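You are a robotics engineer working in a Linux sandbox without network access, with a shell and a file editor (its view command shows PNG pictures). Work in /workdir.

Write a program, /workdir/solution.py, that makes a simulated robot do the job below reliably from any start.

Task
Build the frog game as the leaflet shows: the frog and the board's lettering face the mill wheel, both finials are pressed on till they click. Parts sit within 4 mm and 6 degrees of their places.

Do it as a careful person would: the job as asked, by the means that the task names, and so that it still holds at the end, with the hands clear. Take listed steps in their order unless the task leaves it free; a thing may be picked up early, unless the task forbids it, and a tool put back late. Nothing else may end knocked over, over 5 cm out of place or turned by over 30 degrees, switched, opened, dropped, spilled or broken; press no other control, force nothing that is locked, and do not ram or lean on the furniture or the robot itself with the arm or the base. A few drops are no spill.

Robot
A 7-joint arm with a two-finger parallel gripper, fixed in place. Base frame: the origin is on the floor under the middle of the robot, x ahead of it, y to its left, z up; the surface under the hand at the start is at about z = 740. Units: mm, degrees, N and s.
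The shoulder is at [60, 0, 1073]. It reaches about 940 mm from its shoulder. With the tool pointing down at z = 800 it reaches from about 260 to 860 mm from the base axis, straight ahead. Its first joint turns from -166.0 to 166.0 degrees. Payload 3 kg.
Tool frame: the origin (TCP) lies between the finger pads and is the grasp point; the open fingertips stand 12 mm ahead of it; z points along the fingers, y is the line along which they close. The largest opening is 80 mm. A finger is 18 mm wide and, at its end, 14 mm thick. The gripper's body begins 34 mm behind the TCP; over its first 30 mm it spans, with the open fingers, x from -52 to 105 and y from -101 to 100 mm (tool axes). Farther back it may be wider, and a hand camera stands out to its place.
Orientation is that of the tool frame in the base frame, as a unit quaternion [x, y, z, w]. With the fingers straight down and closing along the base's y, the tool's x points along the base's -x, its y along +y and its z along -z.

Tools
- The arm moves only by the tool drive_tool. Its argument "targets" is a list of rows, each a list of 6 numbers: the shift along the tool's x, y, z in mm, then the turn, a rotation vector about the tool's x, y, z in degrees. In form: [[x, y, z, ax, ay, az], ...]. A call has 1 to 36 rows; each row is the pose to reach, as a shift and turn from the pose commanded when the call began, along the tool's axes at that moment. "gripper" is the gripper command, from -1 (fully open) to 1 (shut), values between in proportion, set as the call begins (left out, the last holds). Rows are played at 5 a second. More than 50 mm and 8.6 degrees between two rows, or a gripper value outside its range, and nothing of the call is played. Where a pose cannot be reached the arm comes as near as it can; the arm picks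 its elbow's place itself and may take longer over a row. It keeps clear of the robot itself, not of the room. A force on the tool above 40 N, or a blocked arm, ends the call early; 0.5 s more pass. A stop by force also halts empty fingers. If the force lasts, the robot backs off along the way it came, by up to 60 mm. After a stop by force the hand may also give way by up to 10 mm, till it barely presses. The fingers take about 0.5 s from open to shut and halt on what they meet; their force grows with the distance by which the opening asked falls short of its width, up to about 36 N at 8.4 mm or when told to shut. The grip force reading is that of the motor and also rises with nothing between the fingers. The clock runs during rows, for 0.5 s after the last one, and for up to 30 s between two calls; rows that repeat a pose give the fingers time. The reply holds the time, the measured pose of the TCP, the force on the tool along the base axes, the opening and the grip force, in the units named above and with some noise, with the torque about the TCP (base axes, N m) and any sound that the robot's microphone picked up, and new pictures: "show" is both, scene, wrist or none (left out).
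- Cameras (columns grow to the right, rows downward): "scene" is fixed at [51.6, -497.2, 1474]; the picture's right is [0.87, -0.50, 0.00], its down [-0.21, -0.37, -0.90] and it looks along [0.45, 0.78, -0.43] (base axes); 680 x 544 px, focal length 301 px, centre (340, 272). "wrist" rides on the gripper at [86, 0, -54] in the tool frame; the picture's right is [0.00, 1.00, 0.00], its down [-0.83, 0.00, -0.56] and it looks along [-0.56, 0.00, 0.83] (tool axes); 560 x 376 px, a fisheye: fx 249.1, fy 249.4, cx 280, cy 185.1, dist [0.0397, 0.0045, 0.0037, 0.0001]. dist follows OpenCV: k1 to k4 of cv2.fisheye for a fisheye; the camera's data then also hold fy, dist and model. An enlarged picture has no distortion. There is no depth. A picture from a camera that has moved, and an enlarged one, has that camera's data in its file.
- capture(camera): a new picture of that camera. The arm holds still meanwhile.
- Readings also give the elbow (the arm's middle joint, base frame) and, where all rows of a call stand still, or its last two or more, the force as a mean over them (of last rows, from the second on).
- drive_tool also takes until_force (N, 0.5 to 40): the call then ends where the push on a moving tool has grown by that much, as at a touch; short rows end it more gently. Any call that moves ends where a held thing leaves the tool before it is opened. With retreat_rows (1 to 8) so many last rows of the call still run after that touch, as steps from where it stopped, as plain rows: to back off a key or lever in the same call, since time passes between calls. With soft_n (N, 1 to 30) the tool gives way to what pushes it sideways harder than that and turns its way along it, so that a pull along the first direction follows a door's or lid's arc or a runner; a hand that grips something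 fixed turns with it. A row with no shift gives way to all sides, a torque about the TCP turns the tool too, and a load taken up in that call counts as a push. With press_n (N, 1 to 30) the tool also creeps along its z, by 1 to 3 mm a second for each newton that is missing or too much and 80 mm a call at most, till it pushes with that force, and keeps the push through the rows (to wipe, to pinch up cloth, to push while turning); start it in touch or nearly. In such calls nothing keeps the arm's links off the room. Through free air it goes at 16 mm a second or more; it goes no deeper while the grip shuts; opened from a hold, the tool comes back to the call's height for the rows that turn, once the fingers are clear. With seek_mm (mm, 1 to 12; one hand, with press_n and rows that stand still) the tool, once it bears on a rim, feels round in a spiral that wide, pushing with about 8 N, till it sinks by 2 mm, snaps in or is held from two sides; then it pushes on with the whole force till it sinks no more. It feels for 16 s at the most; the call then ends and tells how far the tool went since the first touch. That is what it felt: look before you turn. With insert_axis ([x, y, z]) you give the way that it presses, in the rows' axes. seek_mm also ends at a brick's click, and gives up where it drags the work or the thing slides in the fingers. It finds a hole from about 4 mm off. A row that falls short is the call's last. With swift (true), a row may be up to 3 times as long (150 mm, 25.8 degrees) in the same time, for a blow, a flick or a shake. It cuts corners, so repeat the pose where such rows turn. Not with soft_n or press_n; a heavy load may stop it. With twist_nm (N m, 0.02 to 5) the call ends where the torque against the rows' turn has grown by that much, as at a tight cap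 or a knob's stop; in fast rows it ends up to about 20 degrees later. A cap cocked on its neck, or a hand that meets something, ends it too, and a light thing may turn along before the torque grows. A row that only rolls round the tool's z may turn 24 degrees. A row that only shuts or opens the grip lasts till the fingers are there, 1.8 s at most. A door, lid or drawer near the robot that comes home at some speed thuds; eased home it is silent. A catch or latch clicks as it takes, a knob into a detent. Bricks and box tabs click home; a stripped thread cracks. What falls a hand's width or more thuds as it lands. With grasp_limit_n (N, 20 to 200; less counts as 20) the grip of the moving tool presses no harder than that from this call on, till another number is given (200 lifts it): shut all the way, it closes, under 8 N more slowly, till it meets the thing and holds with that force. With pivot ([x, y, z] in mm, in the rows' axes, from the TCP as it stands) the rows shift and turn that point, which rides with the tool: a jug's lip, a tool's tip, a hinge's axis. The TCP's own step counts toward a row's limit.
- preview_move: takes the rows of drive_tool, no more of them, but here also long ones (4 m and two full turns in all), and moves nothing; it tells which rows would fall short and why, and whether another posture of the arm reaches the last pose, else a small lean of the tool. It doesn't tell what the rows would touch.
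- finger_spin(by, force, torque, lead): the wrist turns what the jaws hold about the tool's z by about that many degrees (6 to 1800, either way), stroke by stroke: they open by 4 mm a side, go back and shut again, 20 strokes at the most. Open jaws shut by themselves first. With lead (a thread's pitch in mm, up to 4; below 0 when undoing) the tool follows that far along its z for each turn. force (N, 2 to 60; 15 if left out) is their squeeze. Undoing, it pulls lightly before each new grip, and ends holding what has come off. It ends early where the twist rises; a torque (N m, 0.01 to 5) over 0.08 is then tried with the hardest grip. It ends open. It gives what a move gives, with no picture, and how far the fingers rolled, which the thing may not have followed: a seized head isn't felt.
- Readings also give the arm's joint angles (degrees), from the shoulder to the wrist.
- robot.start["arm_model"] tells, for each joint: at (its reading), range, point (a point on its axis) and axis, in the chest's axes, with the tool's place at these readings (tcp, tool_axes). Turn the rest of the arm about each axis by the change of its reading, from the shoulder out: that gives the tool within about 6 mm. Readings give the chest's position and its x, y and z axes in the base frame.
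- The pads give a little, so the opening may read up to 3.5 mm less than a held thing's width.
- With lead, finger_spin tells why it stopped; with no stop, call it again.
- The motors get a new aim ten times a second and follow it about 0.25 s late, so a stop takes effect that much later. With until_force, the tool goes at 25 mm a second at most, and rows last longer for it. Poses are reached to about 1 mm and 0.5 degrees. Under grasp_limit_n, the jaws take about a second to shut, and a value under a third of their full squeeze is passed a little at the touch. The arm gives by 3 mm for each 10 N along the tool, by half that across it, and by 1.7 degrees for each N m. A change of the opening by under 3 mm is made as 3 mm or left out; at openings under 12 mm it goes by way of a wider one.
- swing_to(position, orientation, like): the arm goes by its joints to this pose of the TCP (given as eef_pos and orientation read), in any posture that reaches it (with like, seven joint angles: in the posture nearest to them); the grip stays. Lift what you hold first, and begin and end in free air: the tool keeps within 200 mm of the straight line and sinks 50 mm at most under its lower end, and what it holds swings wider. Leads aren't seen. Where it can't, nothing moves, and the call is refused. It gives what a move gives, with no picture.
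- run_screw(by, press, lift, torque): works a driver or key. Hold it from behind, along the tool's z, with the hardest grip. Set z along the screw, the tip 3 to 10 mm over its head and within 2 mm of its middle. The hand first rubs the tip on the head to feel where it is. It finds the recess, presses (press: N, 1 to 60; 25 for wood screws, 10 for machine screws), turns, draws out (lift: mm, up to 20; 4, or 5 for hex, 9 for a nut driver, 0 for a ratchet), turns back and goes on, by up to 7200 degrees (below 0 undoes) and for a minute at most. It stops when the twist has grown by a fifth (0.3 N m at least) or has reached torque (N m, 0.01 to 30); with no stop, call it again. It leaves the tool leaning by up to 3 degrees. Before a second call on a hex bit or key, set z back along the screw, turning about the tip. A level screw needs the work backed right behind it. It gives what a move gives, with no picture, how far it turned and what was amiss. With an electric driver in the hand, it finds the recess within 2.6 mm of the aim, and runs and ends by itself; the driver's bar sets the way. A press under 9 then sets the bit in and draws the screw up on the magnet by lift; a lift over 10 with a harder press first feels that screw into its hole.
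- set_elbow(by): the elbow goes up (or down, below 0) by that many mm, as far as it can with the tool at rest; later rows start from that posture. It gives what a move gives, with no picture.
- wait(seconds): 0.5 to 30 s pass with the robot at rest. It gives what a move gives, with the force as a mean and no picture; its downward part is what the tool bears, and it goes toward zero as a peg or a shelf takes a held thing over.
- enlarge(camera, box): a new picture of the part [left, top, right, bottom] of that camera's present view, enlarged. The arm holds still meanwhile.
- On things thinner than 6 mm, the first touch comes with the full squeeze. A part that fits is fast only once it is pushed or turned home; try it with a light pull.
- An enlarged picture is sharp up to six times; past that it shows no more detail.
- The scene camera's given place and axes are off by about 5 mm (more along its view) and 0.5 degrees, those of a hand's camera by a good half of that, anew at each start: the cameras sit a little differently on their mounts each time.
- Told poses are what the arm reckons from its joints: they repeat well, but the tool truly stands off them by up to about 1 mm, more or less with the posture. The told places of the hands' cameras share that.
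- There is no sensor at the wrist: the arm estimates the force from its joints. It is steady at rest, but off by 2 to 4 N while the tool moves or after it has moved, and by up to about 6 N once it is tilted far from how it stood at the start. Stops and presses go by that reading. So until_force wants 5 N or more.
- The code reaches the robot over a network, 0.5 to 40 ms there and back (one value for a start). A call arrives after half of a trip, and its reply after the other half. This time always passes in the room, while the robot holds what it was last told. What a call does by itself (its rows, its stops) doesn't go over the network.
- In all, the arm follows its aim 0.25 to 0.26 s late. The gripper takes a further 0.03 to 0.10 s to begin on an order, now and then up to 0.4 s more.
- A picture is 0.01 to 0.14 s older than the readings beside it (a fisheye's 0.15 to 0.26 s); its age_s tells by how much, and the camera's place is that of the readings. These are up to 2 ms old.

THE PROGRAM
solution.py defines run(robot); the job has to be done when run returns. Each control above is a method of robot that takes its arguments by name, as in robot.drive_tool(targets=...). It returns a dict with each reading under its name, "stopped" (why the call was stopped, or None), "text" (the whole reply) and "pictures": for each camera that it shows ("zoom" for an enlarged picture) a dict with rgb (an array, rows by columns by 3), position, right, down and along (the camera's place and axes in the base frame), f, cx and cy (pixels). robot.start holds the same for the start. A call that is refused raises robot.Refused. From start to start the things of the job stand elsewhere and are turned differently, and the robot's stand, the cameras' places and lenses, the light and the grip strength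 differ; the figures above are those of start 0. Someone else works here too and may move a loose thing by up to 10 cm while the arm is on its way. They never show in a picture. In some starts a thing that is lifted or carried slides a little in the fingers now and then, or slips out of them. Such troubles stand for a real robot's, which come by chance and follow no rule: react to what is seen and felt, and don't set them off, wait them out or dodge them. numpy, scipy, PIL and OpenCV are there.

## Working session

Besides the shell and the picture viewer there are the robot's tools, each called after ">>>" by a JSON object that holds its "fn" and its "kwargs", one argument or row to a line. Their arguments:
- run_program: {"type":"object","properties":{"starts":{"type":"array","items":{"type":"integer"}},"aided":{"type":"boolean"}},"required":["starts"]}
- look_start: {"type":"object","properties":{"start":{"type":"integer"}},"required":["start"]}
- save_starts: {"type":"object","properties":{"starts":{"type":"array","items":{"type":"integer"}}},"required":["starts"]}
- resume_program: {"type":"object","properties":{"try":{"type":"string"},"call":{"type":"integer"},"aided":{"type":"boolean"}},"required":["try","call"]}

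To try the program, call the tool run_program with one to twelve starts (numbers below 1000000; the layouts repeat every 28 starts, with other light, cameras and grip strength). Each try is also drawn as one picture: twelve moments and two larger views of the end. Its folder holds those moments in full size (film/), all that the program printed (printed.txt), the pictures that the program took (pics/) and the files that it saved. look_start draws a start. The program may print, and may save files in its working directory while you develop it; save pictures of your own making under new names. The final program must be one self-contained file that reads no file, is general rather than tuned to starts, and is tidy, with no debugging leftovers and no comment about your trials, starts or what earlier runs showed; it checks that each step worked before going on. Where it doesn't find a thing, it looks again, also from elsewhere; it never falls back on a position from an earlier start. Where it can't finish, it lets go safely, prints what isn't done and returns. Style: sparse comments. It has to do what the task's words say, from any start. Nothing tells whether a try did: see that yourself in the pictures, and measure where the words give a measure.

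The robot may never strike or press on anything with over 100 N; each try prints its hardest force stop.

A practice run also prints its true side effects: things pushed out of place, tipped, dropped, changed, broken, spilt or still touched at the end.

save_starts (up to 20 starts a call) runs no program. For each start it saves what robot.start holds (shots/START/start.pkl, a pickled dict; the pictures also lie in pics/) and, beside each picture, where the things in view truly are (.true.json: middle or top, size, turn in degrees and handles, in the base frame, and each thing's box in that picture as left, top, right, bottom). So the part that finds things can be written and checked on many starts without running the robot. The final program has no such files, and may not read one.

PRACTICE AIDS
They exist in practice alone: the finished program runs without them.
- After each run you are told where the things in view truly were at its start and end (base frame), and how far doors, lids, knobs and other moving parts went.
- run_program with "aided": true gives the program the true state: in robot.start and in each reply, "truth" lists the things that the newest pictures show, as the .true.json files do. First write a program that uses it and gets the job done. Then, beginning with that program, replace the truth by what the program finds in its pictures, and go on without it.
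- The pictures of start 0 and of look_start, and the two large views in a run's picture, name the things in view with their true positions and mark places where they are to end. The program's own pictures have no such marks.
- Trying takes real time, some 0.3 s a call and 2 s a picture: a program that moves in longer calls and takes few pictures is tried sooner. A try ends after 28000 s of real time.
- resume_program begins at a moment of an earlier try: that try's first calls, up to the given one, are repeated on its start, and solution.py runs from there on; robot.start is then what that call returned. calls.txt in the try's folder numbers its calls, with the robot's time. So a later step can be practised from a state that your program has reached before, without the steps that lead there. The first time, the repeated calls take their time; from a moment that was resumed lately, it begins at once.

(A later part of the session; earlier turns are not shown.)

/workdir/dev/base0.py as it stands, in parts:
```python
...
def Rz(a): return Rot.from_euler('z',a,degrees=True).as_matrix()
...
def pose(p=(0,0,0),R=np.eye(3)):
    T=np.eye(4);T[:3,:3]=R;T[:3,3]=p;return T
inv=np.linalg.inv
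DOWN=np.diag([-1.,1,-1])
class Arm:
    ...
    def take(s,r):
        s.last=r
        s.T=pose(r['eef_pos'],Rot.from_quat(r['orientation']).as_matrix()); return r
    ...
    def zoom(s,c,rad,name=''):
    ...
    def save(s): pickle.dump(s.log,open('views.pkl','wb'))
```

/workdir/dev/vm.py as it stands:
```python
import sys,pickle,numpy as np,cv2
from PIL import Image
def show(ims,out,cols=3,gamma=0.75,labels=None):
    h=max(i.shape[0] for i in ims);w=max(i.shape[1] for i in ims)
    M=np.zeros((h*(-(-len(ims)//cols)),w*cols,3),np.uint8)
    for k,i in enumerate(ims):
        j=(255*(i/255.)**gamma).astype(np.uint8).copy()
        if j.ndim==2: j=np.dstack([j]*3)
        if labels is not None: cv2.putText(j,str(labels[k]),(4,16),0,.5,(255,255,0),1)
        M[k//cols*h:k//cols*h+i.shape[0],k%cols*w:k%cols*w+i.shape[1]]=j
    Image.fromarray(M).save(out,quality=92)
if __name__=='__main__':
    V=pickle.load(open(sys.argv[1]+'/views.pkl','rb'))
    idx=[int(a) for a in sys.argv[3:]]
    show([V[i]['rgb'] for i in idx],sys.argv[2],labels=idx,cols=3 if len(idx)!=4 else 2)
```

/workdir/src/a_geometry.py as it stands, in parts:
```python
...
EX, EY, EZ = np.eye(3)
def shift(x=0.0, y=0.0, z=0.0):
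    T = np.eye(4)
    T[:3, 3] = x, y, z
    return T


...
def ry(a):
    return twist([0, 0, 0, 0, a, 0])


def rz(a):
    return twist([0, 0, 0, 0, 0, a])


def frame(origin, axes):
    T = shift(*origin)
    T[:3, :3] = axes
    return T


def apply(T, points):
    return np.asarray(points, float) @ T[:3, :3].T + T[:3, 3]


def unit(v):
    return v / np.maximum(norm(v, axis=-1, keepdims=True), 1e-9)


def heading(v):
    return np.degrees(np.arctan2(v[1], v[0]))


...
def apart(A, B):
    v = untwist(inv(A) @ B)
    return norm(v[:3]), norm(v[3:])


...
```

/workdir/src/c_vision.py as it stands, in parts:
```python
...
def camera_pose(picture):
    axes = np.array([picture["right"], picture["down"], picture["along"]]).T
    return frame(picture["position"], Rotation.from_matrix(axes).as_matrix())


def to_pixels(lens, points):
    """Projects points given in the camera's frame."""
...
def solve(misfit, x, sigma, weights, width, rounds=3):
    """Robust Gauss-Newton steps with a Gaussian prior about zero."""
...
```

>>> {"fn": "run_program", "kwargs": {
  "starts": [7]
}}

```text
start 7: the program ran to its end; ended at 185 s after 113 calls; force stops 2, the hardest at 50 N; side effects: none; picture: runs/006_start7/film.png
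truly, at the start (base frame, mm): game table middle [354.0, 464.0, 791.0], turned -54.0 degrees; corner post middle [514.0, 292.0, 808.0], turned -38.0 degrees; hoop middle [488.0, 243.0, 779.0], turned -38.0 degrees; corner post middle [561.0, 256.0, 808.0], turned -38.0 degrees; hoop middle [559.0, 188.0, 779.0], turned -38.0 degrees; back board middle [85.0, 666.0, 807.0], turned 78.0 degrees; side board middle [136.0, 655.0, 794.0], turned -12.0 degrees; side board middle [187.0, 644.0, 794.0], turned -12.0 degrees; frog middle [260.0, 290.0, 777.0], turned 81.0 degrees; mill wheel middle [761.0, 185.0, 754.0], turned 131.0 degrees; finial middle [587.0, 69.0, 754.0], turned -77.0 degrees; finial middle [490.0, 120.0, 754.0], turned 129.0 degrees; post holder middle [542.0, 239.0, 751.0], turned -38.0 degrees
truly, at the end (base frame, mm): game table middle [354.0, 464.0, 791.0], turned -54.0 degrees; back board middle [85.0, 666.0, 807.0], turned 78.0 degrees; side board middle [136.0, 655.0, 794.0], turned -12.0 degrees; side board middle [187.0, 644.0, 794.0], turned -12.0 degrees; board rack middle [136.0, 655.0, 753.0], turned -12.0 degrees; leaflet middle [562.0, 663.0, 873.0], turned -56.0 degrees
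q [56.2, 43.4, 36.4, 98.6, -32.8, 48.8, 29.2] 35.1 None
go [ 85. 666. 960.] err [ 1.3  0.2 -2.9] [-0.29  0.36 -0.07] F [-0.9, -1.5, -0.1] q [52.7, 34.4, 41.6, 96.8, -25.5, 59.1, 24.8] 35.1 None
go [191. 664. 960.] err [ 0.3 -0.6 -0.6] [0.27 0.22 0.09] F [-1.6, -1.6, -0.2] q [46.4, 35.0, 39.3, 94.2, -25.0, 60.0, 15.6] 35.1 None
go [191. 664. 840.] err [-0.9  0.5 -0.1] [-0.03 -0.32  0.18] F [0.3, 0.5, -0.8] q [49.2, 45.6, 34.7, 95.8, -32.6, 48.8, 19.9] 35.1 None
go [191. 664. 810.] err [-0.3  0.   0.1] [0.11 0.23 0.18] F [0.5, -1.2, -0.2] q [50.6, 48.7, 32.9, 94.6, -33.9, 47.3, 20.4] 35.1 None
go [191. 664. 810.] err [0.6 0.1 0. ] [-0.11 -0.23 -0.3 ] F [1.4, 0.3, 0.0] q [50.3, 48.7, 33.0, 94.9, -34.1, 46.6, 20.0] 35.1 None
go [191. 664. 810.] err [-0.4 -0.1  0. ] [-0.11 -0.23  0.18] F [1.4, 0.0, 0.9] q [50.4, 48.6, 32.9, 95.1, -34.0, 46.5, 20.5] 8.1 None
side 8.1 29.2 [1.4, 0.0, 0.9]
go [191. 664. 870.] err [ 0.  -0.1  0.1] [0.02 0.16 0.18] F [-0.9, -1.1, -2.8] q [48.5, 42.7, 35.8, 95.7, -30.4, 51.9, 18.6] 8.1 None
zoomtime 0.6651170253753662
go [191. 664. 818.] err [0.2 0.3 0.1] [ 0.03  0.32 -0.23] F [-0.7, -1.5, -1.7] q [50.6, 47.8, 32.9, 94.8, -33.0, 47.8, 19.5] 8.1 None
go [191. 664. 807.] err [-0.1  0.5  2.9] [-0.11 -0.23 -0.23] F [0.1, 1.3, 5.1] q [50.8, 48.5, 32.4, 94.9, -33.5, 46.4, 19.8] 8.1 None
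time: 180.4
eef_pos: [190.9, 664.5, 809.9]
orientation: [-0.631, 0.776, 0.002, 0.001]
wrist_force: [0.1, 1.3, 5.1]
ft_torque: [-0.17, 0.03, 0.14]
finger_gap: 8.1
grasp_force: 29.0
joint angles: [50.8, 48.5, 32.4, 94.9, -33.5, 46.4, 19.8]
elbow: [203.9, 246.8, 1230.1]
joints allow a turn about the tool's z of: [140.0, -240.0]
chest position: [-0.0, 0.1, 1073.0]
chest axes: [[1.0, 0.0, 0.0], [0.0, 1.0, 0.0001], [0.0, -0.0001, 1.0]]
stops so far: 2, the hardest at 50 N
time: 181.5
eef_pos: [190.9, 664.4, 809.9]
orientation: [-0.631, 0.776, 0.002, 0.001]
wrist_force: [0.6, 1.1, 5.2]
mean force: [0.18, 1.25, 5.27]
ft_torque: [-0.15, 0.01, 0.14]
finger_gap: 8.1
grasp_force: 29.2
joint angles: [50.8, 48.5, 32.4, 94.9, -33.5, 46.4, 19.8]
elbow: [203.9, 246.8, 1230.1]
chest position: [-0.0, 0.1, 1073.0]
chest axes: [[1.0, 0.0, 0.0], [0.0, 1.0, 0.0001], [0.0, -0.0001, 1.0]]
stops so far: 2, the hardest at 50 N
go [190.9 664.4 809.9] err [0. 0. 0.] [-0.  0.  0.] F [0.3, 0.7, 0.0] q [50.8, 48.5, 32.4, 95.0, -33.5, 46.3, 19.8] 35.1 None
go [191. 664. 960.] err [-0.1 -0.1 -2.5] [0.02 0.16 0.18] F [-0.5, -0.8, -0.5] q [46.7, 35.1, 38.9, 94.2, -24.8, 59.7, 15.5] 35.1 None
```

```bash
cd /workdir; python3 dev/vm.py runs/006_start7 v/a.jpg 0 1 2 3 5 6 7 8 9 10 11 12; grep -v '^go.*None$' runs/006_start7/printed.txt | grep -v -e ^chest -e ^elbow -e ^joint -e ^orient -e ^ft_ -e ^time -e ^finger -e ^grasp| cut -c1-230 | head -50
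```

```text
swing 0.990037202835083 2.4 time: 2.4
eef_pos: [499.8, 248.9, 999.8]
wrist_force: [0.8, -1.7, 0.2]
post 22.0 28.6 [0.3, 0.2, -0.4]
zoomtime 0.66796875
eef_pos: [561.8, 256.5, 842.0]
wrist_force: [-0.5, -2.3, 5.0]
eef_pos: [561.8, 256.5, 842.0]
wrist_force: [-0.5, -2.1, 5.0]
mean force: [-0.37, -2.23, 4.92]
hoop 7.0 28.8 [-0.4, -0.8, -1.1]
zoomtime 0.5634257793426514
go [559.3 188.  806. ] err [0.2 0.3 3.8] [ 0.11 -0.04 -0.19] F [-2.0, -1.0, 1.3] q [16.7, 24.3, 3.6, 130.1, -3.2, 25.6, -119.4] 7.0 stopped in row 11: the force on the tool changed by as much as was asked; the commanded pose now l
eef_pos: [559.5, 188.3, 809.8]
wrist_force: [-2.0, -1.0, 1.3]
stopped in row 11: the force on the tool changed by as much as was asked; the commanded pose now lies on the row's line, as far along as the tool got
eef_pos: [559.5, 188.3, 809.8]
wrist_force: [-1.9, -1.2, 0.8]
mean force: [-2.03, -1.16, 0.96]
hoop2 59.2 29.0 [0.6, -1.2, -1.0]
zoomtime 0.5617425441741943
go [559.3 188.  780. ] err [ 0.8 -0.1  3. ] [-0.1  -0.05 -0.21] F [-0.2, -0.1, 0.0] q [20.4, 28.2, 0.2, 129.1, 0.0, 22.8, -31.7] 59.2 stopped in row 12: the force on the tool changed by as much as was asked; the commanded pose now
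eef_pos: [560.1, 187.9, 783.0]
wrist_force: [-0.2, -0.1, 0.0]
stopped in row 12: the force on the tool changed by as much as was asked; the commanded pose now lies on the row's line, as far along as the tool got
eef_pos: [560.1, 187.9, 783.0]
wrist_force: [-0.3, -0.4, -0.4]
mean force: [-0.18, -0.31, -0.33]
go [490.6 118.6 756. ] err [1.2 0.9 7.2] [0.83 5.36 0.86] F [0.4, -1.9, 0.0] q [7.7, 30.7, -2.0, 128.0, 44.1, 53.8, -158.0] 50.2 stopped in row 2: the force on the tool passed its limit at 50 N (the readings are from after the sto
go [490.6 118.6 756. ] err [ 2.8  0.8 12.3] [0.46 3.67 0.34] F [-2.4, 0.6, 1.1] q [6.8, 30.9, -1.9, 126.9, 43.3, 56.4, -158.1] 26.1 stopped in row 3: the force on the tool passed its limit at 40 N (the readings are from after the 
finial 26.1 29.1 [-2.4, 0.6, 1.1]
zoomtime 0.691918134689331
go [490.6 118.6 764. ] err [0.5 0.3 8.5] [0.09 0.36 0.04] F [-0.2, -2.1, 0.0] q [4.6, 31.5, -0.8, 125.8, 42.8, 59.9, -158.6] 26.1 stopped in row 7: the force on the tool changed by as much as was asked; the commanded pose now lies
go [490.6 118.6 753. ] err [ 0.9  0.4 18.2] [0.44 0.82 0.34] F [-0.1, 0.2, 4.3] q [4.7, 31.5, -0.8, 125.9, 42.9, 59.4, -158.4] 26.1 stopped in row 5: the force on the tool changed by as much as was asked; the commanded pose now li
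eef_pos: [491.5, 119.0, 771.2]
wrist_force: [-0.1, 0.2, 4.3]
stops so far: 2, the hardest at 50 N
stopped in row 5: the force on the tool changed by as much as was asked; the commanded pose now lies on the row's line, as far along as the tool got
eef_pos: [491.3, 118.5, 772.2]
wrist_force: [-0.5, -1.0, 3.1]
mean force: [-0.39, -0.86, 3.3]
stops so far: 2, the hardest at 50 N
finial 25.5 29.0 [0.4, -1.5, -0.7]
zoomtime 0.552607536315918
go [491.8 117.1 751. ] err [0.3 0.  2.4] [-0.26 -0.    0.21] F [0.9, -1.2, 1.8] q [11.8, 25.4, 2.2, 144.2, -5.7, 10.8, -108.3] 25.5 stopped in row 13: the force on the tool changed by as much as was asked; the commanded pose now l
eef_pos: [492.1, 117.1, 753.4]
wrist_force: [0.9, -1.2, 1.8]
stops so far: 2, the hardest at 50 N
stopped in row 13: the force on the tool changed by as much as was asked; the commanded pose now lies on the row's line, as far along as the tool got
eef_pos: [492.1, 117.2, 753.4]
```

View /workdir/v/a.jpg

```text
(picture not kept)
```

```bash
cd /workdir; cat dev/base0.py > solution.py; cat >> solution.py <<'E'
import time
def run(robot):
    a=Arm(robot)
    np.set_printoptions(precision=2,suppress=True,linewidth=170)
    def un(D): return np.r_[D[:3,3],Rot.from_matrix(D[:3,:3]).as_rotvec(degrees=True)]
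    T0=pose([450,450,1000],Rz(0)@DOWN)
    def rep(n,r):
        a.take(r);print(n.ljust(22),un(inv(T0)@a.T),r['time'],r['wrist_force'],r['joint angles'])
    rep('swing',robot.swing_to(position=T0[:3,3].tolist(),orientation=[0,1,0,0],like=[50,10,0,110,0,60,50]))
    rep('wait',robot.wait(seconds=.5))
    rep('wait',robot.wait(seconds=2))
    rep('zero',robot.drive_tool(targets=[[0]*6]))
    rep('zero',robot.drive_tool(targets=[[0]*6]*4))
    for v in [[.2,0,0]]*5+[[-.2,0,0]]*5+[[0,.2,0]]*4+[[0,-.2,0]]*4+[[1,0,0],[-1,0,0],[0,1,0],[0,-1,0],[0,0,5],[0,0,5],[0,0,5],[0,0,-5],[0,0,-10]]:
        rep(str(v),robot.drive_tool(targets=[v+[0,0,0]]*2))
    for v in [[40,0,0],[-40,0,0],[0,40,0],[0,-40,0],[0,0,-40],[0,0,40]]:
        rep(str(v),robot.drive_tool(targets=[v+[0,0,0]]))
        rep('wait',robot.wait(seconds=.5))
        rep('wait',robot.wait(seconds=2))
E
```

```text
(no output)
```

>>> {"fn": "run_program", "kwargs": {
  "starts": [7]
}}

```text
start 7: the program ran to its end; ended at 63 s after 50 calls; force stops 0; side effects: none; picture: runs/007_start7/film.png
truly, at the start (base frame, mm): game table middle [354.0, 464.0, 791.0], turned -54.0 degrees; corner post middle [514.0, 292.0, 808.0], turned -38.0 degrees; hoop middle [488.0, 243.0, 779.0], turned -38.0 degrees; corner post middle [561.0, 256.0, 808.0], turned -38.0 degrees; hoop middle [559.0, 188.0, 779.0], turned -38.0 degrees; back board middle [85.0, 666.0, 807.0], turned 78.0 degrees; side board middle [136.0, 655.0, 794.0], turned -12.0 degrees; side board middle [187.0, 644.0, 794.0], turned -12.0 degrees; frog middle [260.0, 290.0, 777.0], turned 81.0 degrees; mill wheel middle [761.0, 185.0, 754.0], turned 131.0 degrees; finial middle [587.0, 69.0, 754.0], turned -77.0 degrees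; finial middle [490.0, 120.0, 754.0], turned 129.0 degrees; post holder middle [542.0, 239.0, 751.0], turned -38.0 degrees
truly, at the end (base frame, mm): game table middle [354.0, 464.0, 791.0], turned -54.0 degrees; corner post middle [514.0, 292.0, 808.0], turned -38.0 degrees; hoop middle [488.0, 243.0, 779.0], turned -38.0 degrees; corner post middle [561.0, 256.0, 808.0], turned -38.0 degrees; hoop middle [559.0, 188.0, 779.0], turned -38.0 degrees; back board middle [85.0, 666.0, 807.0], turned 78.0 degrees; side board middle [136.0, 655.0, 794.0], turned -12.0 degrees; side board middle [187.0, 644.0, 794.0], turned -12.0 degrees; frog middle [260.0, 290.0, 777.0], turned 81.0 degrees; finial middle [587.0, 69.0, 754.0], turned -77.0 degrees; finial middle [490.0, 120.0, 754.0], turned 129.0 degrees; leaflet middle [562.0, 663.0, 873.0], turned -56.0 degrees; post holder middle [542.0, 239.0, 751.0], turned -38.0 degrees
.23] 34.1 [0.1, -1.0, -2.4] [51.7, 13.0, -2.7, 114.1, 0.7, 52.9, 48.5]
[0, 0, -10]            [-0.1  -0.1   0.1   0.   -0.11 -0.23] 35.1 [0.3, -0.5, -2.5] [51.7, 12.2, -2.7, 113.5, 0.6, 54.2, 48.5]
[40, 0, 0]             [40.3  -0.2   0.    0.   -0.23 -0.11] 35.8 [1.4, -1.2, -0.2] [53.4, 8.0, -1.2, 119.4, 0.0, 52.4, 52.0]
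wait                   [39.9  -0.1   0.1   0.   -0.11 -0.23] 36.9 [2.3, -1.8, 0.3] [53.3, 8.1, -1.2, 119.2, 0.1, 52.6, 51.9]
wait                   [39.9  -0.1   0.1   0.   -0.11 -0.23] 39.4 [2.4, -1.8, 0.2] [53.3, 8.1, -1.3, 119.2, 0.1, 52.6, 51.9]
[-40, 0, 0]            [ 0.1   0.5  -0.3   0.    0.11 -0.23] 40.1 [-0.3, -1.3, -1.4] [51.2, 12.3, -2.2, 113.3, 0.6, 54.4, 48.5]
wait                   [-0.2   0.1  -0.3   0.   -0.11 -0.23] 41.2 [-0.5, -1.8, -0.8] [51.2, 12.2, -2.2, 113.5, 0.5, 54.2, 48.6]
wait                   [-0.2   0.   -0.3   0.   -0.11 -0.23] 43.7 [-0.5, -1.8, -0.6] [51.2, 12.2, -2.2, 113.5, 0.5, 54.2, 48.6]
[0, 40, 0]             [-1.   39.2   0.5   0.   -0.11 -0.11] 45.2 [-0.8, -0.5, 0.6] [52.4, 17.3, -1.1, 106.3, 0.3, 56.3, 51.0]
wait                   [-0.9  39.3   0.5   0.   -0.11 -0.23] 46.3 [-0.8, -0.4, 0.7] [52.4, 17.3, -1.1, 106.3, 0.3, 56.3, 51.0]
wait                   [-0.8  39.4   0.5   0.   -0.11 -0.23] 48.8 [-0.8, -0.6, 1.1] [52.4, 17.3, -1.1, 106.3, 0.3, 56.3, 51.0]
[0, -40, 0]            [-0.1  -0.5   0.9  -0.11 -0.11 -0.23] 49.5 [-0.7, -1.6, -1.3] [50.6, 12.2, -1.7, 113.8, 0.5, 53.9, 48.5]
wait                   [-0.3  -0.3   0.7   0.   -0.11 -0.23] 50.6 [-0.2, -1.4, -0.2] [50.7, 12.3, -1.7, 113.6, 0.4, 54.1, 48.6]
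wait                   [-0.3  -0.3   0.6   0.   -0.11 -0.23] 53.1 [-0.2, -1.4, -0.3] [50.7, 12.3, -1.7, 113.6, 0.4, 54.1, 48.6]
[0, 0, -40]            [ -0.3   -0.5  -39.9    0.    -0.11  -0.23] 54.0 [0.1, -1.6, -1.5] [50.5, 9.7, -1.5, 110.9, 0.2, 59.4, 48.7]
wait                   [ -0.3   -0.6  -39.7    0.    -0.11  -0.23] 55.1 [0.0, -1.5, -1.3] [50.5, 9.7, -1.5, 110.8, 0.2, 59.4, 48.7]
wait                   [ -0.3   -0.6  -39.7    0.    -0.11  -0.23] 57.6 [0.0, -1.7, -1.5] [50.5, 9.7, -1.5, 110.8, 0.2, 59.4, 48.7]
[0, 0, 40]             [-0.4  -0.4   0.3   0.   -0.11 -0.23] 59.1 [-0.6, 2.2, -2.0] [50.2, 12.2, -1.2, 113.5, 0.2, 54.2, 48.7]
wait                   [-0.4  -0.4   0.3   0.   -0.11 -0.23] 60.2 [-0.5, 2.2, -2.2] [50.2, 12.2, -1.2, 113.5, 0.2, 54.2, 48.7]
wait                   [-0.4  -0.4   0.3   0.   -0.11 -0.23] 62.7 [-0.5, 2.2, -2.4] [50.2, 12.2, -1.2, 113.5, 0.2, 54.2, 48.7]
```

```bash
cd /workdir; head -36 runs/007_start7/printed.txt
```

```text
swing                  [-0.3  -0.5   0.    0.   -0.11 -0.11] 3.0 [0.0, -1.1, -0.8] [51.9, 12.2, -3.0, 113.6, 0.7, 54.1, 48.4]
wait                   [-0.2  -0.5   0.2   0.   -0.11 -0.23] 4.0 [-0.1, -1.0, -0.9] [51.9, 12.2, -3.0, 113.6, 0.7, 54.2, 48.4]
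wait                   [-0.2  -0.5   0.2   0.   -0.11 -0.23] 6.6 [0.1, -1.0, -0.8] [51.9, 12.2, -3.0, 113.6, 0.7, 54.2, 48.4]
zero                   [-0.2  -0.5   0.2   0.   -0.11 -0.23] 8.1 [0.0, -1.0, -0.9] [51.9, 12.2, -3.0, 113.6, 0.7, 54.2, 48.4]
zero                   [-0.2  -0.5   0.2   0.   -0.11 -0.23] 9.4 [0.0, -1.1, -0.7] [51.9, 12.2, -3.0, 113.6, 0.7, 54.2, 48.4]
[0.2, 0, 0]            [-0.2  -0.5   0.2   0.   -0.11 -0.23] 10.4 [0.0, -1.0, -0.7] [51.9, 12.2, -3.0, 113.6, 0.7, 54.2, 48.4]
[0.2, 0, 0]            [ 0.9   0.3   0.1   0.   -0.11 -0.23] 11.3 [-0.4, -1.1, -2.3] [52.0, 12.2, -2.9, 113.6, 0.7, 54.2, 48.6]
[0.2, 0, 0]            [ 0.8   0.3   0.    0.   -0.11 -0.23] 12.3 [-0.6, -1.1, -2.3] [51.9, 12.2, -2.9, 113.6, 0.7, 54.2, 48.6]
[0.2, 0, 0]            [ 0.8   0.2   0.1   0.   -0.11 -0.23] 13.2 [-0.6, -1.1, -2.5] [51.9, 12.2, -2.9, 113.6, 0.7, 54.2, 48.6]
[0.2, 0, 0]            [ 0.8   0.3   0.1   0.   -0.11 -0.23] 14.2 [-0.6, -1.0, -2.3] [51.9, 12.2, -2.9, 113.6, 0.7, 54.2, 48.6]
[-0.2, 0, 0]           [ 0.8   0.3   0.1   0.   -0.11 -0.23] 15.1 [-0.3, -1.1, -2.3] [51.9, 12.2, -2.9, 113.6, 0.7, 54.2, 48.6]
[-0.2, 0, 0]           [ 0.8   0.3   0.1   0.   -0.11 -0.23] 16.1 [-0.4, -1.2, -2.2] [51.9, 12.2, -2.9, 113.6, 0.7, 54.2, 48.6]
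[-0.2, 0, 0]           [ 0.8   0.3   0.1   0.   -0.11 -0.23] 17.0 [-0.3, -1.2, -2.4] [51.9, 12.2, -2.9, 113.6, 0.7, 54.2, 48.6]
[-0.2, 0, 0]           [ 0.8   0.3   0.1   0.   -0.11 -0.23] 18.0 [-0.5, -0.9, -2.3] [51.9, 12.2, -2.9, 113.6, 0.7, 54.2, 48.6]
[-0.2, 0, 0]           [ 0.    0.3   0.4   0.   -0.11 -0.23] 18.9 [-1.8, -1.1, -1.7] [51.9, 12.3, -2.9, 113.5, 0.7, 54.2, 48.5]
[0, 0.2, 0]            [ 0.    0.4   0.3   0.   -0.11 -0.23] 19.9 [-1.7, -0.9, -1.7] [51.9, 12.3, -2.9, 113.5, 0.7, 54.2, 48.5]
[0, 0.2, 0]            [ 0.    0.4   0.4   0.   -0.11 -0.23] 20.8 [-1.7, -1.1, -1.7] [51.9, 12.3, -2.9, 113.5, 0.7, 54.2, 48.5]
[0, 0.2, 0]            [ 0.    0.4   0.4   0.   -0.11 -0.23] 21.8 [-1.8, -1.1, -1.6] [51.9, 12.3, -2.9, 113.5, 0.7, 54.2, 48.5]
[0, 0.2, 0]            [ 0.    0.4   0.4   0.   -0.11 -0.23] 22.7 [-1.7, -1.0, -1.5] [51.9, 12.3, -2.9, 113.5, 0.7, 54.2, 48.5]
[0, -0.2, 0]           [ 0.    0.4   0.4   0.   -0.11 -0.23] 23.7 [-1.7, -1.1, -1.6] [51.9, 12.3, -2.9, 113.5, 0.7, 54.2, 48.5]
[0, -0.2, 0]           [ 0.    0.4   0.3   0.   -0.11 -0.23] 24.6 [-1.8, -1.0, -1.6] [51.9, 12.3, -2.9, 113.5, 0.7, 54.2, 48.5]
[0, -0.2, 0]           [ 0.    0.4   0.4   0.   -0.11 -0.23] 25.6 [-1.7, -1.1, -1.8] [51.9, 12.3, -2.9, 113.5, 0.7, 54.2, 48.5]
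[0, -0.2, 0]           [ 0.    0.4   0.4   0.   -0.11 -0.23] 26.5 [-1.7, -1.1, -1.8] [51.9, 12.3, -2.9, 113.5, 0.7, 54.2, 48.5]
[1, 0, 0]              [ 0.8   0.3  -0.2   0.   -0.11 -0.23] 27.5 [-0.9, -0.8, -1.6] [51.9, 12.2, -2.9, 113.6, 0.7, 54.2, 48.6]
[-1, 0, 0]             [ 0.    0.4   0.1   0.   -0.11 -0.23] 28.4 [-0.6, 0.6, -1.7] [51.9, 12.3, -2.9, 113.4, 0.7, 54.2, 48.5]
[0, 1, 0]              [ 0.3   1.3   0.    0.   -0.11 -0.23] 29.4 [-1.0, -0.8, -1.6] [51.9, 12.4, -2.9, 113.3, 0.7, 54.3, 48.6]
[0, -1, 0]             [-0.1   0.3   0.3   0.   -0.11 -0.23] 30.3 [0.2, -0.1, -1.7] [51.9, 12.3, -2.9, 113.5, 0.7, 54.2, 48.5]
[0, 0, 5]              [-0.1   0.5   5.2   0.   -0.11 -0.23] 31.3 [1.7, 2.0, -0.7] [51.8, 12.7, -2.8, 113.7, 0.7, 53.6, 48.5]
[0, 0, 5]              [-0.3   0.5  10.2   0.   -0.11 -0.23] 32.2 [-0.5, 0.5, -1.2] [51.8, 13.1, -2.8, 114.0, 0.7, 52.9, 48.5]
[0, 0, 5]              [-0.5   0.1  15.1   0.   -0.11 -0.11] 33.2 [0.2, -0.3, -2.2] [51.7, 13.4, -2.8, 114.3, 0.7, 52.2, 48.4]
[0, 0, -5]             [ 0.    0.1  10.2   0.   -0.11 -0.23] 34.1 [0.1, -1.0, -2.4] [51.7, 13.0, -2.7, 114.1, 0.7, 52.9, 48.5]
[0, 0, -10]            [-0.1  -0.1   0.1   0.   -0.11 -0.23] 35.1 [0.3, -0.5, -2.5] [51.7, 12.2, -2.7, 113.5, 0.6, 54.2, 48.5]
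[40, 0, 0]             [40.3  -0.2   0.    0.   -0.23 -0.11] 35.8 [1.4, -1.2, -0.2] [53.4, 8.0, -1.2, 119.4, 0.0, 52.4, 52.0]
wait                   [39.9  -0.1   0.1   0.   -0.11 -0.23] 36.9 [2.3, -1.8, 0.3] [53.3, 8.1, -1.2, 119.2, 0.1, 52.6, 51.9]
wait                   [39.9  -0.1   0.1   0.   -0.11 -0.23] 39.4 [2.4, -1.8, 0.2] [53.3, 8.1, -1.3, 119.2, 0.1, 52.6, 51.9]
[-40, 0, 0]            [ 0.1   0.5  -0.3   0.    0.11 -0.23] 40.1 [-0.3, -1.3, -1.4] [51.2, 12.3, -2.2, 113.3, 0.6, 54.4, 48.5]
```

```bash
cd /workdir; cat > src/d_kinematics.py <<'E'
# ---------------------------------------------------------------- the arm

DOWN = ry(180)


class Kinematics:
    def __init__(self, start):
        model = start["arm_model"]
        chest = frame(start["chest position"], np.array(start["chest axes"]).T)
        self.at = np.array(model["at"])
        self.limits = np.array(model["range"]).T
        self.points = apply(chest, model["point"])
        self.axes = unit(np.array(model["axis"]) @ chest[:3, :3].T)
        self.tool = chest @ frame(model["tcp"], Rotation.from_matrix(np.array(model["tool_axes"]).T).as_matrix())
        self.shoulder = self.points[0]

    def forward(self, q):
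        """Tool poses, joint points and joint axes for rows of joint angles."""
        T = np.tile(np.eye(4), (len(q), 1, 1))
        points, axes = [], []
        for point, axis, turn in zip(self.points, self.axes, np.radians(q - self.at).T):
            points.append(T[:, :3, :3] @ point + T[:, :3, 3])
            axes.append(T[:, :3, :3] @ axis)
            K, turn = np.cross(np.eye(3), axis), turn[:, None, None]
            step = np.tile(np.eye(4), (len(q), 1, 1))
            step[:, :3, :3] += np.sin(turn) * K + (1 - np.cos(turn)) * (K @ K)
            step[:, :3, 3] = point - step[:, :3, :3] @ point
            T = T @ step
        return T @ self.tool, np.stack(points, 1), np.stack(axes, 1)

    def inverse(self, goals, seeds=None):
        """Joint angles with the elbow up, and a cost that is infinite where a goal is out of reach."""
        goals = np.array(goals)
        low, high = self.limits[0] + 7, self.limits[1] - 7
        low[3], high[3] = 36, self.limits[1, 3] - 3
        if seeds is None:
            R = goals[:, :3, :3] @ DOWN[:3, :3]
            azimuth = heading([R[:, 0, 0] + R[:, 1, 1], R[:, 1, 0] - R[:, 0, 1]])
            q = np.tile([0.0, 25, 0, 110, 0, 45, 0], (len(goals), 1))
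            q[:, 0] = heading((goals[:, :3, 3] - 200 * goals[:, :3, 2] - self.shoulder).T)
            centre = self.limits[:, 6].mean()
            q[:, 6] = (q[:, 0] - azimuth - centre + 180) % 360 - 180 + centre
        else:
            q = np.broadcast_to(seeds, (len(goals), 7)).astype(float)
        freedom = np.array([1, 1, 0.05, 1, 1, 1, 1])
        for _ in range(30):
            q = np.clip(q, low, high)
            T, points, axes = self.forward(q)
            turn = Rotation.from_matrix(goals[:, :3, :3] @ T[:, :3, :3].transpose(0, 2, 1)).as_rotvec()
            error = np.c_[(goals[:, :3, 3] - T[:, :3, 3]) / 300, turn]
            missed = norm(error, axis=1)
            if missed.max() < 1e-3:
                break
            Jt = np.concatenate([np.cross(axes, T[:, None, :3, 3] - points) / 300, axes], axis=2)
            free = Jt * freedom[:, None]
            pull = np.linalg.solve(Jt.transpose(0, 2, 1) @ free + 1e-3 * np.eye(6), error[..., None])
            step = np.degrees(free @ pull)[..., 0]
            q = q + step / np.maximum(1, abs(step).max(1, keepdims=True) / 25)
        q = np.clip(q, low, high)
        cramped = np.maximum(0, 1 - np.minimum(q - low, high - q) / 20)
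        return q, np.where(missed < 2e-3, np.sum(cramped ** 2, axis=1), np.inf)


E
cat src/a_geometry.py src/c_vision.py src/d_kinematics.py dev/base0.py > solution.py; cat >> solution.py <<'E'
DOWN=ry(180)
def run(robot):
    a=Arm(robot);K=Kinematics(robot.start)
    def swing(T):
        q,c=K.inverse([T]);
        if not np.isfinite(c[0]): print('unreach');return
        a.take(robot.swing_to(position=T[:3,3].tolist(),orientation=Rot.from_matrix(T[:3,:3]).as_quat().tolist(),like=q[0].tolist()))
        a.take(robot.wait(seconds=.5))
        print(np.round(np.array(a.last['joint angles'])-q[0],1),np.round(apart(K.forward(np.array([a.last['joint angles']]))[0][0],a.T),2))
    def look(c,az,el,d,tilt):
        R=rz(az)@ry(-tilt)@DOWN
        swing(shift(*(c-d*apply(rz(az)@ry(-el),-EZ)))@R@shift(*-a.mount[:3,3]))
    def cap(n):
        r=robot.capture(camera='wrist');a.log.append(dict(r['pictures']['wrist'],T=a.T.copy(),name=n,gap=80,truth=r['truth']))
    b=heading(a.T[:3,3]-K.shoulder)
    look(apply(shift(60)@rz(b),[620,0,740]),b,15,520,-25);cap('first')
    tr=robot.start['truth']+a.log[0]['truth']
    tb=np.array([t for t in tr if t['name']=='game table'][0]['centre'])+[0,0,19]
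    b=heading(tb-K.shoulder)
    look(tb,b,15,440,-22);cap('over');a.zoom(tb,200,'table')
    for k in(-30,25):
        c=apply(shift(60)@rz(b+k),[620 if k<0 else 700,0,760]);look(c,b+k,15,460,-22);cap('side');a.zoom(c,270,'sidez')
    if robot.start['eef_pos'][0]==437.9:
        for az in(0,45,90,135):
            swing(shift(450,-150,1150)@rz(az)@DOWN)
            s=robot.start['pictures']['scene'];u=to_pixels(s,apply(inv(camera_pose(s)),[450,-150,1250]))
            a.log.append(dict(robot.enlarge(camera='scene',box=[int(v) for v in np.r_[u-[110,88],u+[110,88]].clip(0)])['pictures']['zoom'],T=a.T.copy(),name='hand',gap=80))
    a.save()
E
```

```text
(no output)
```

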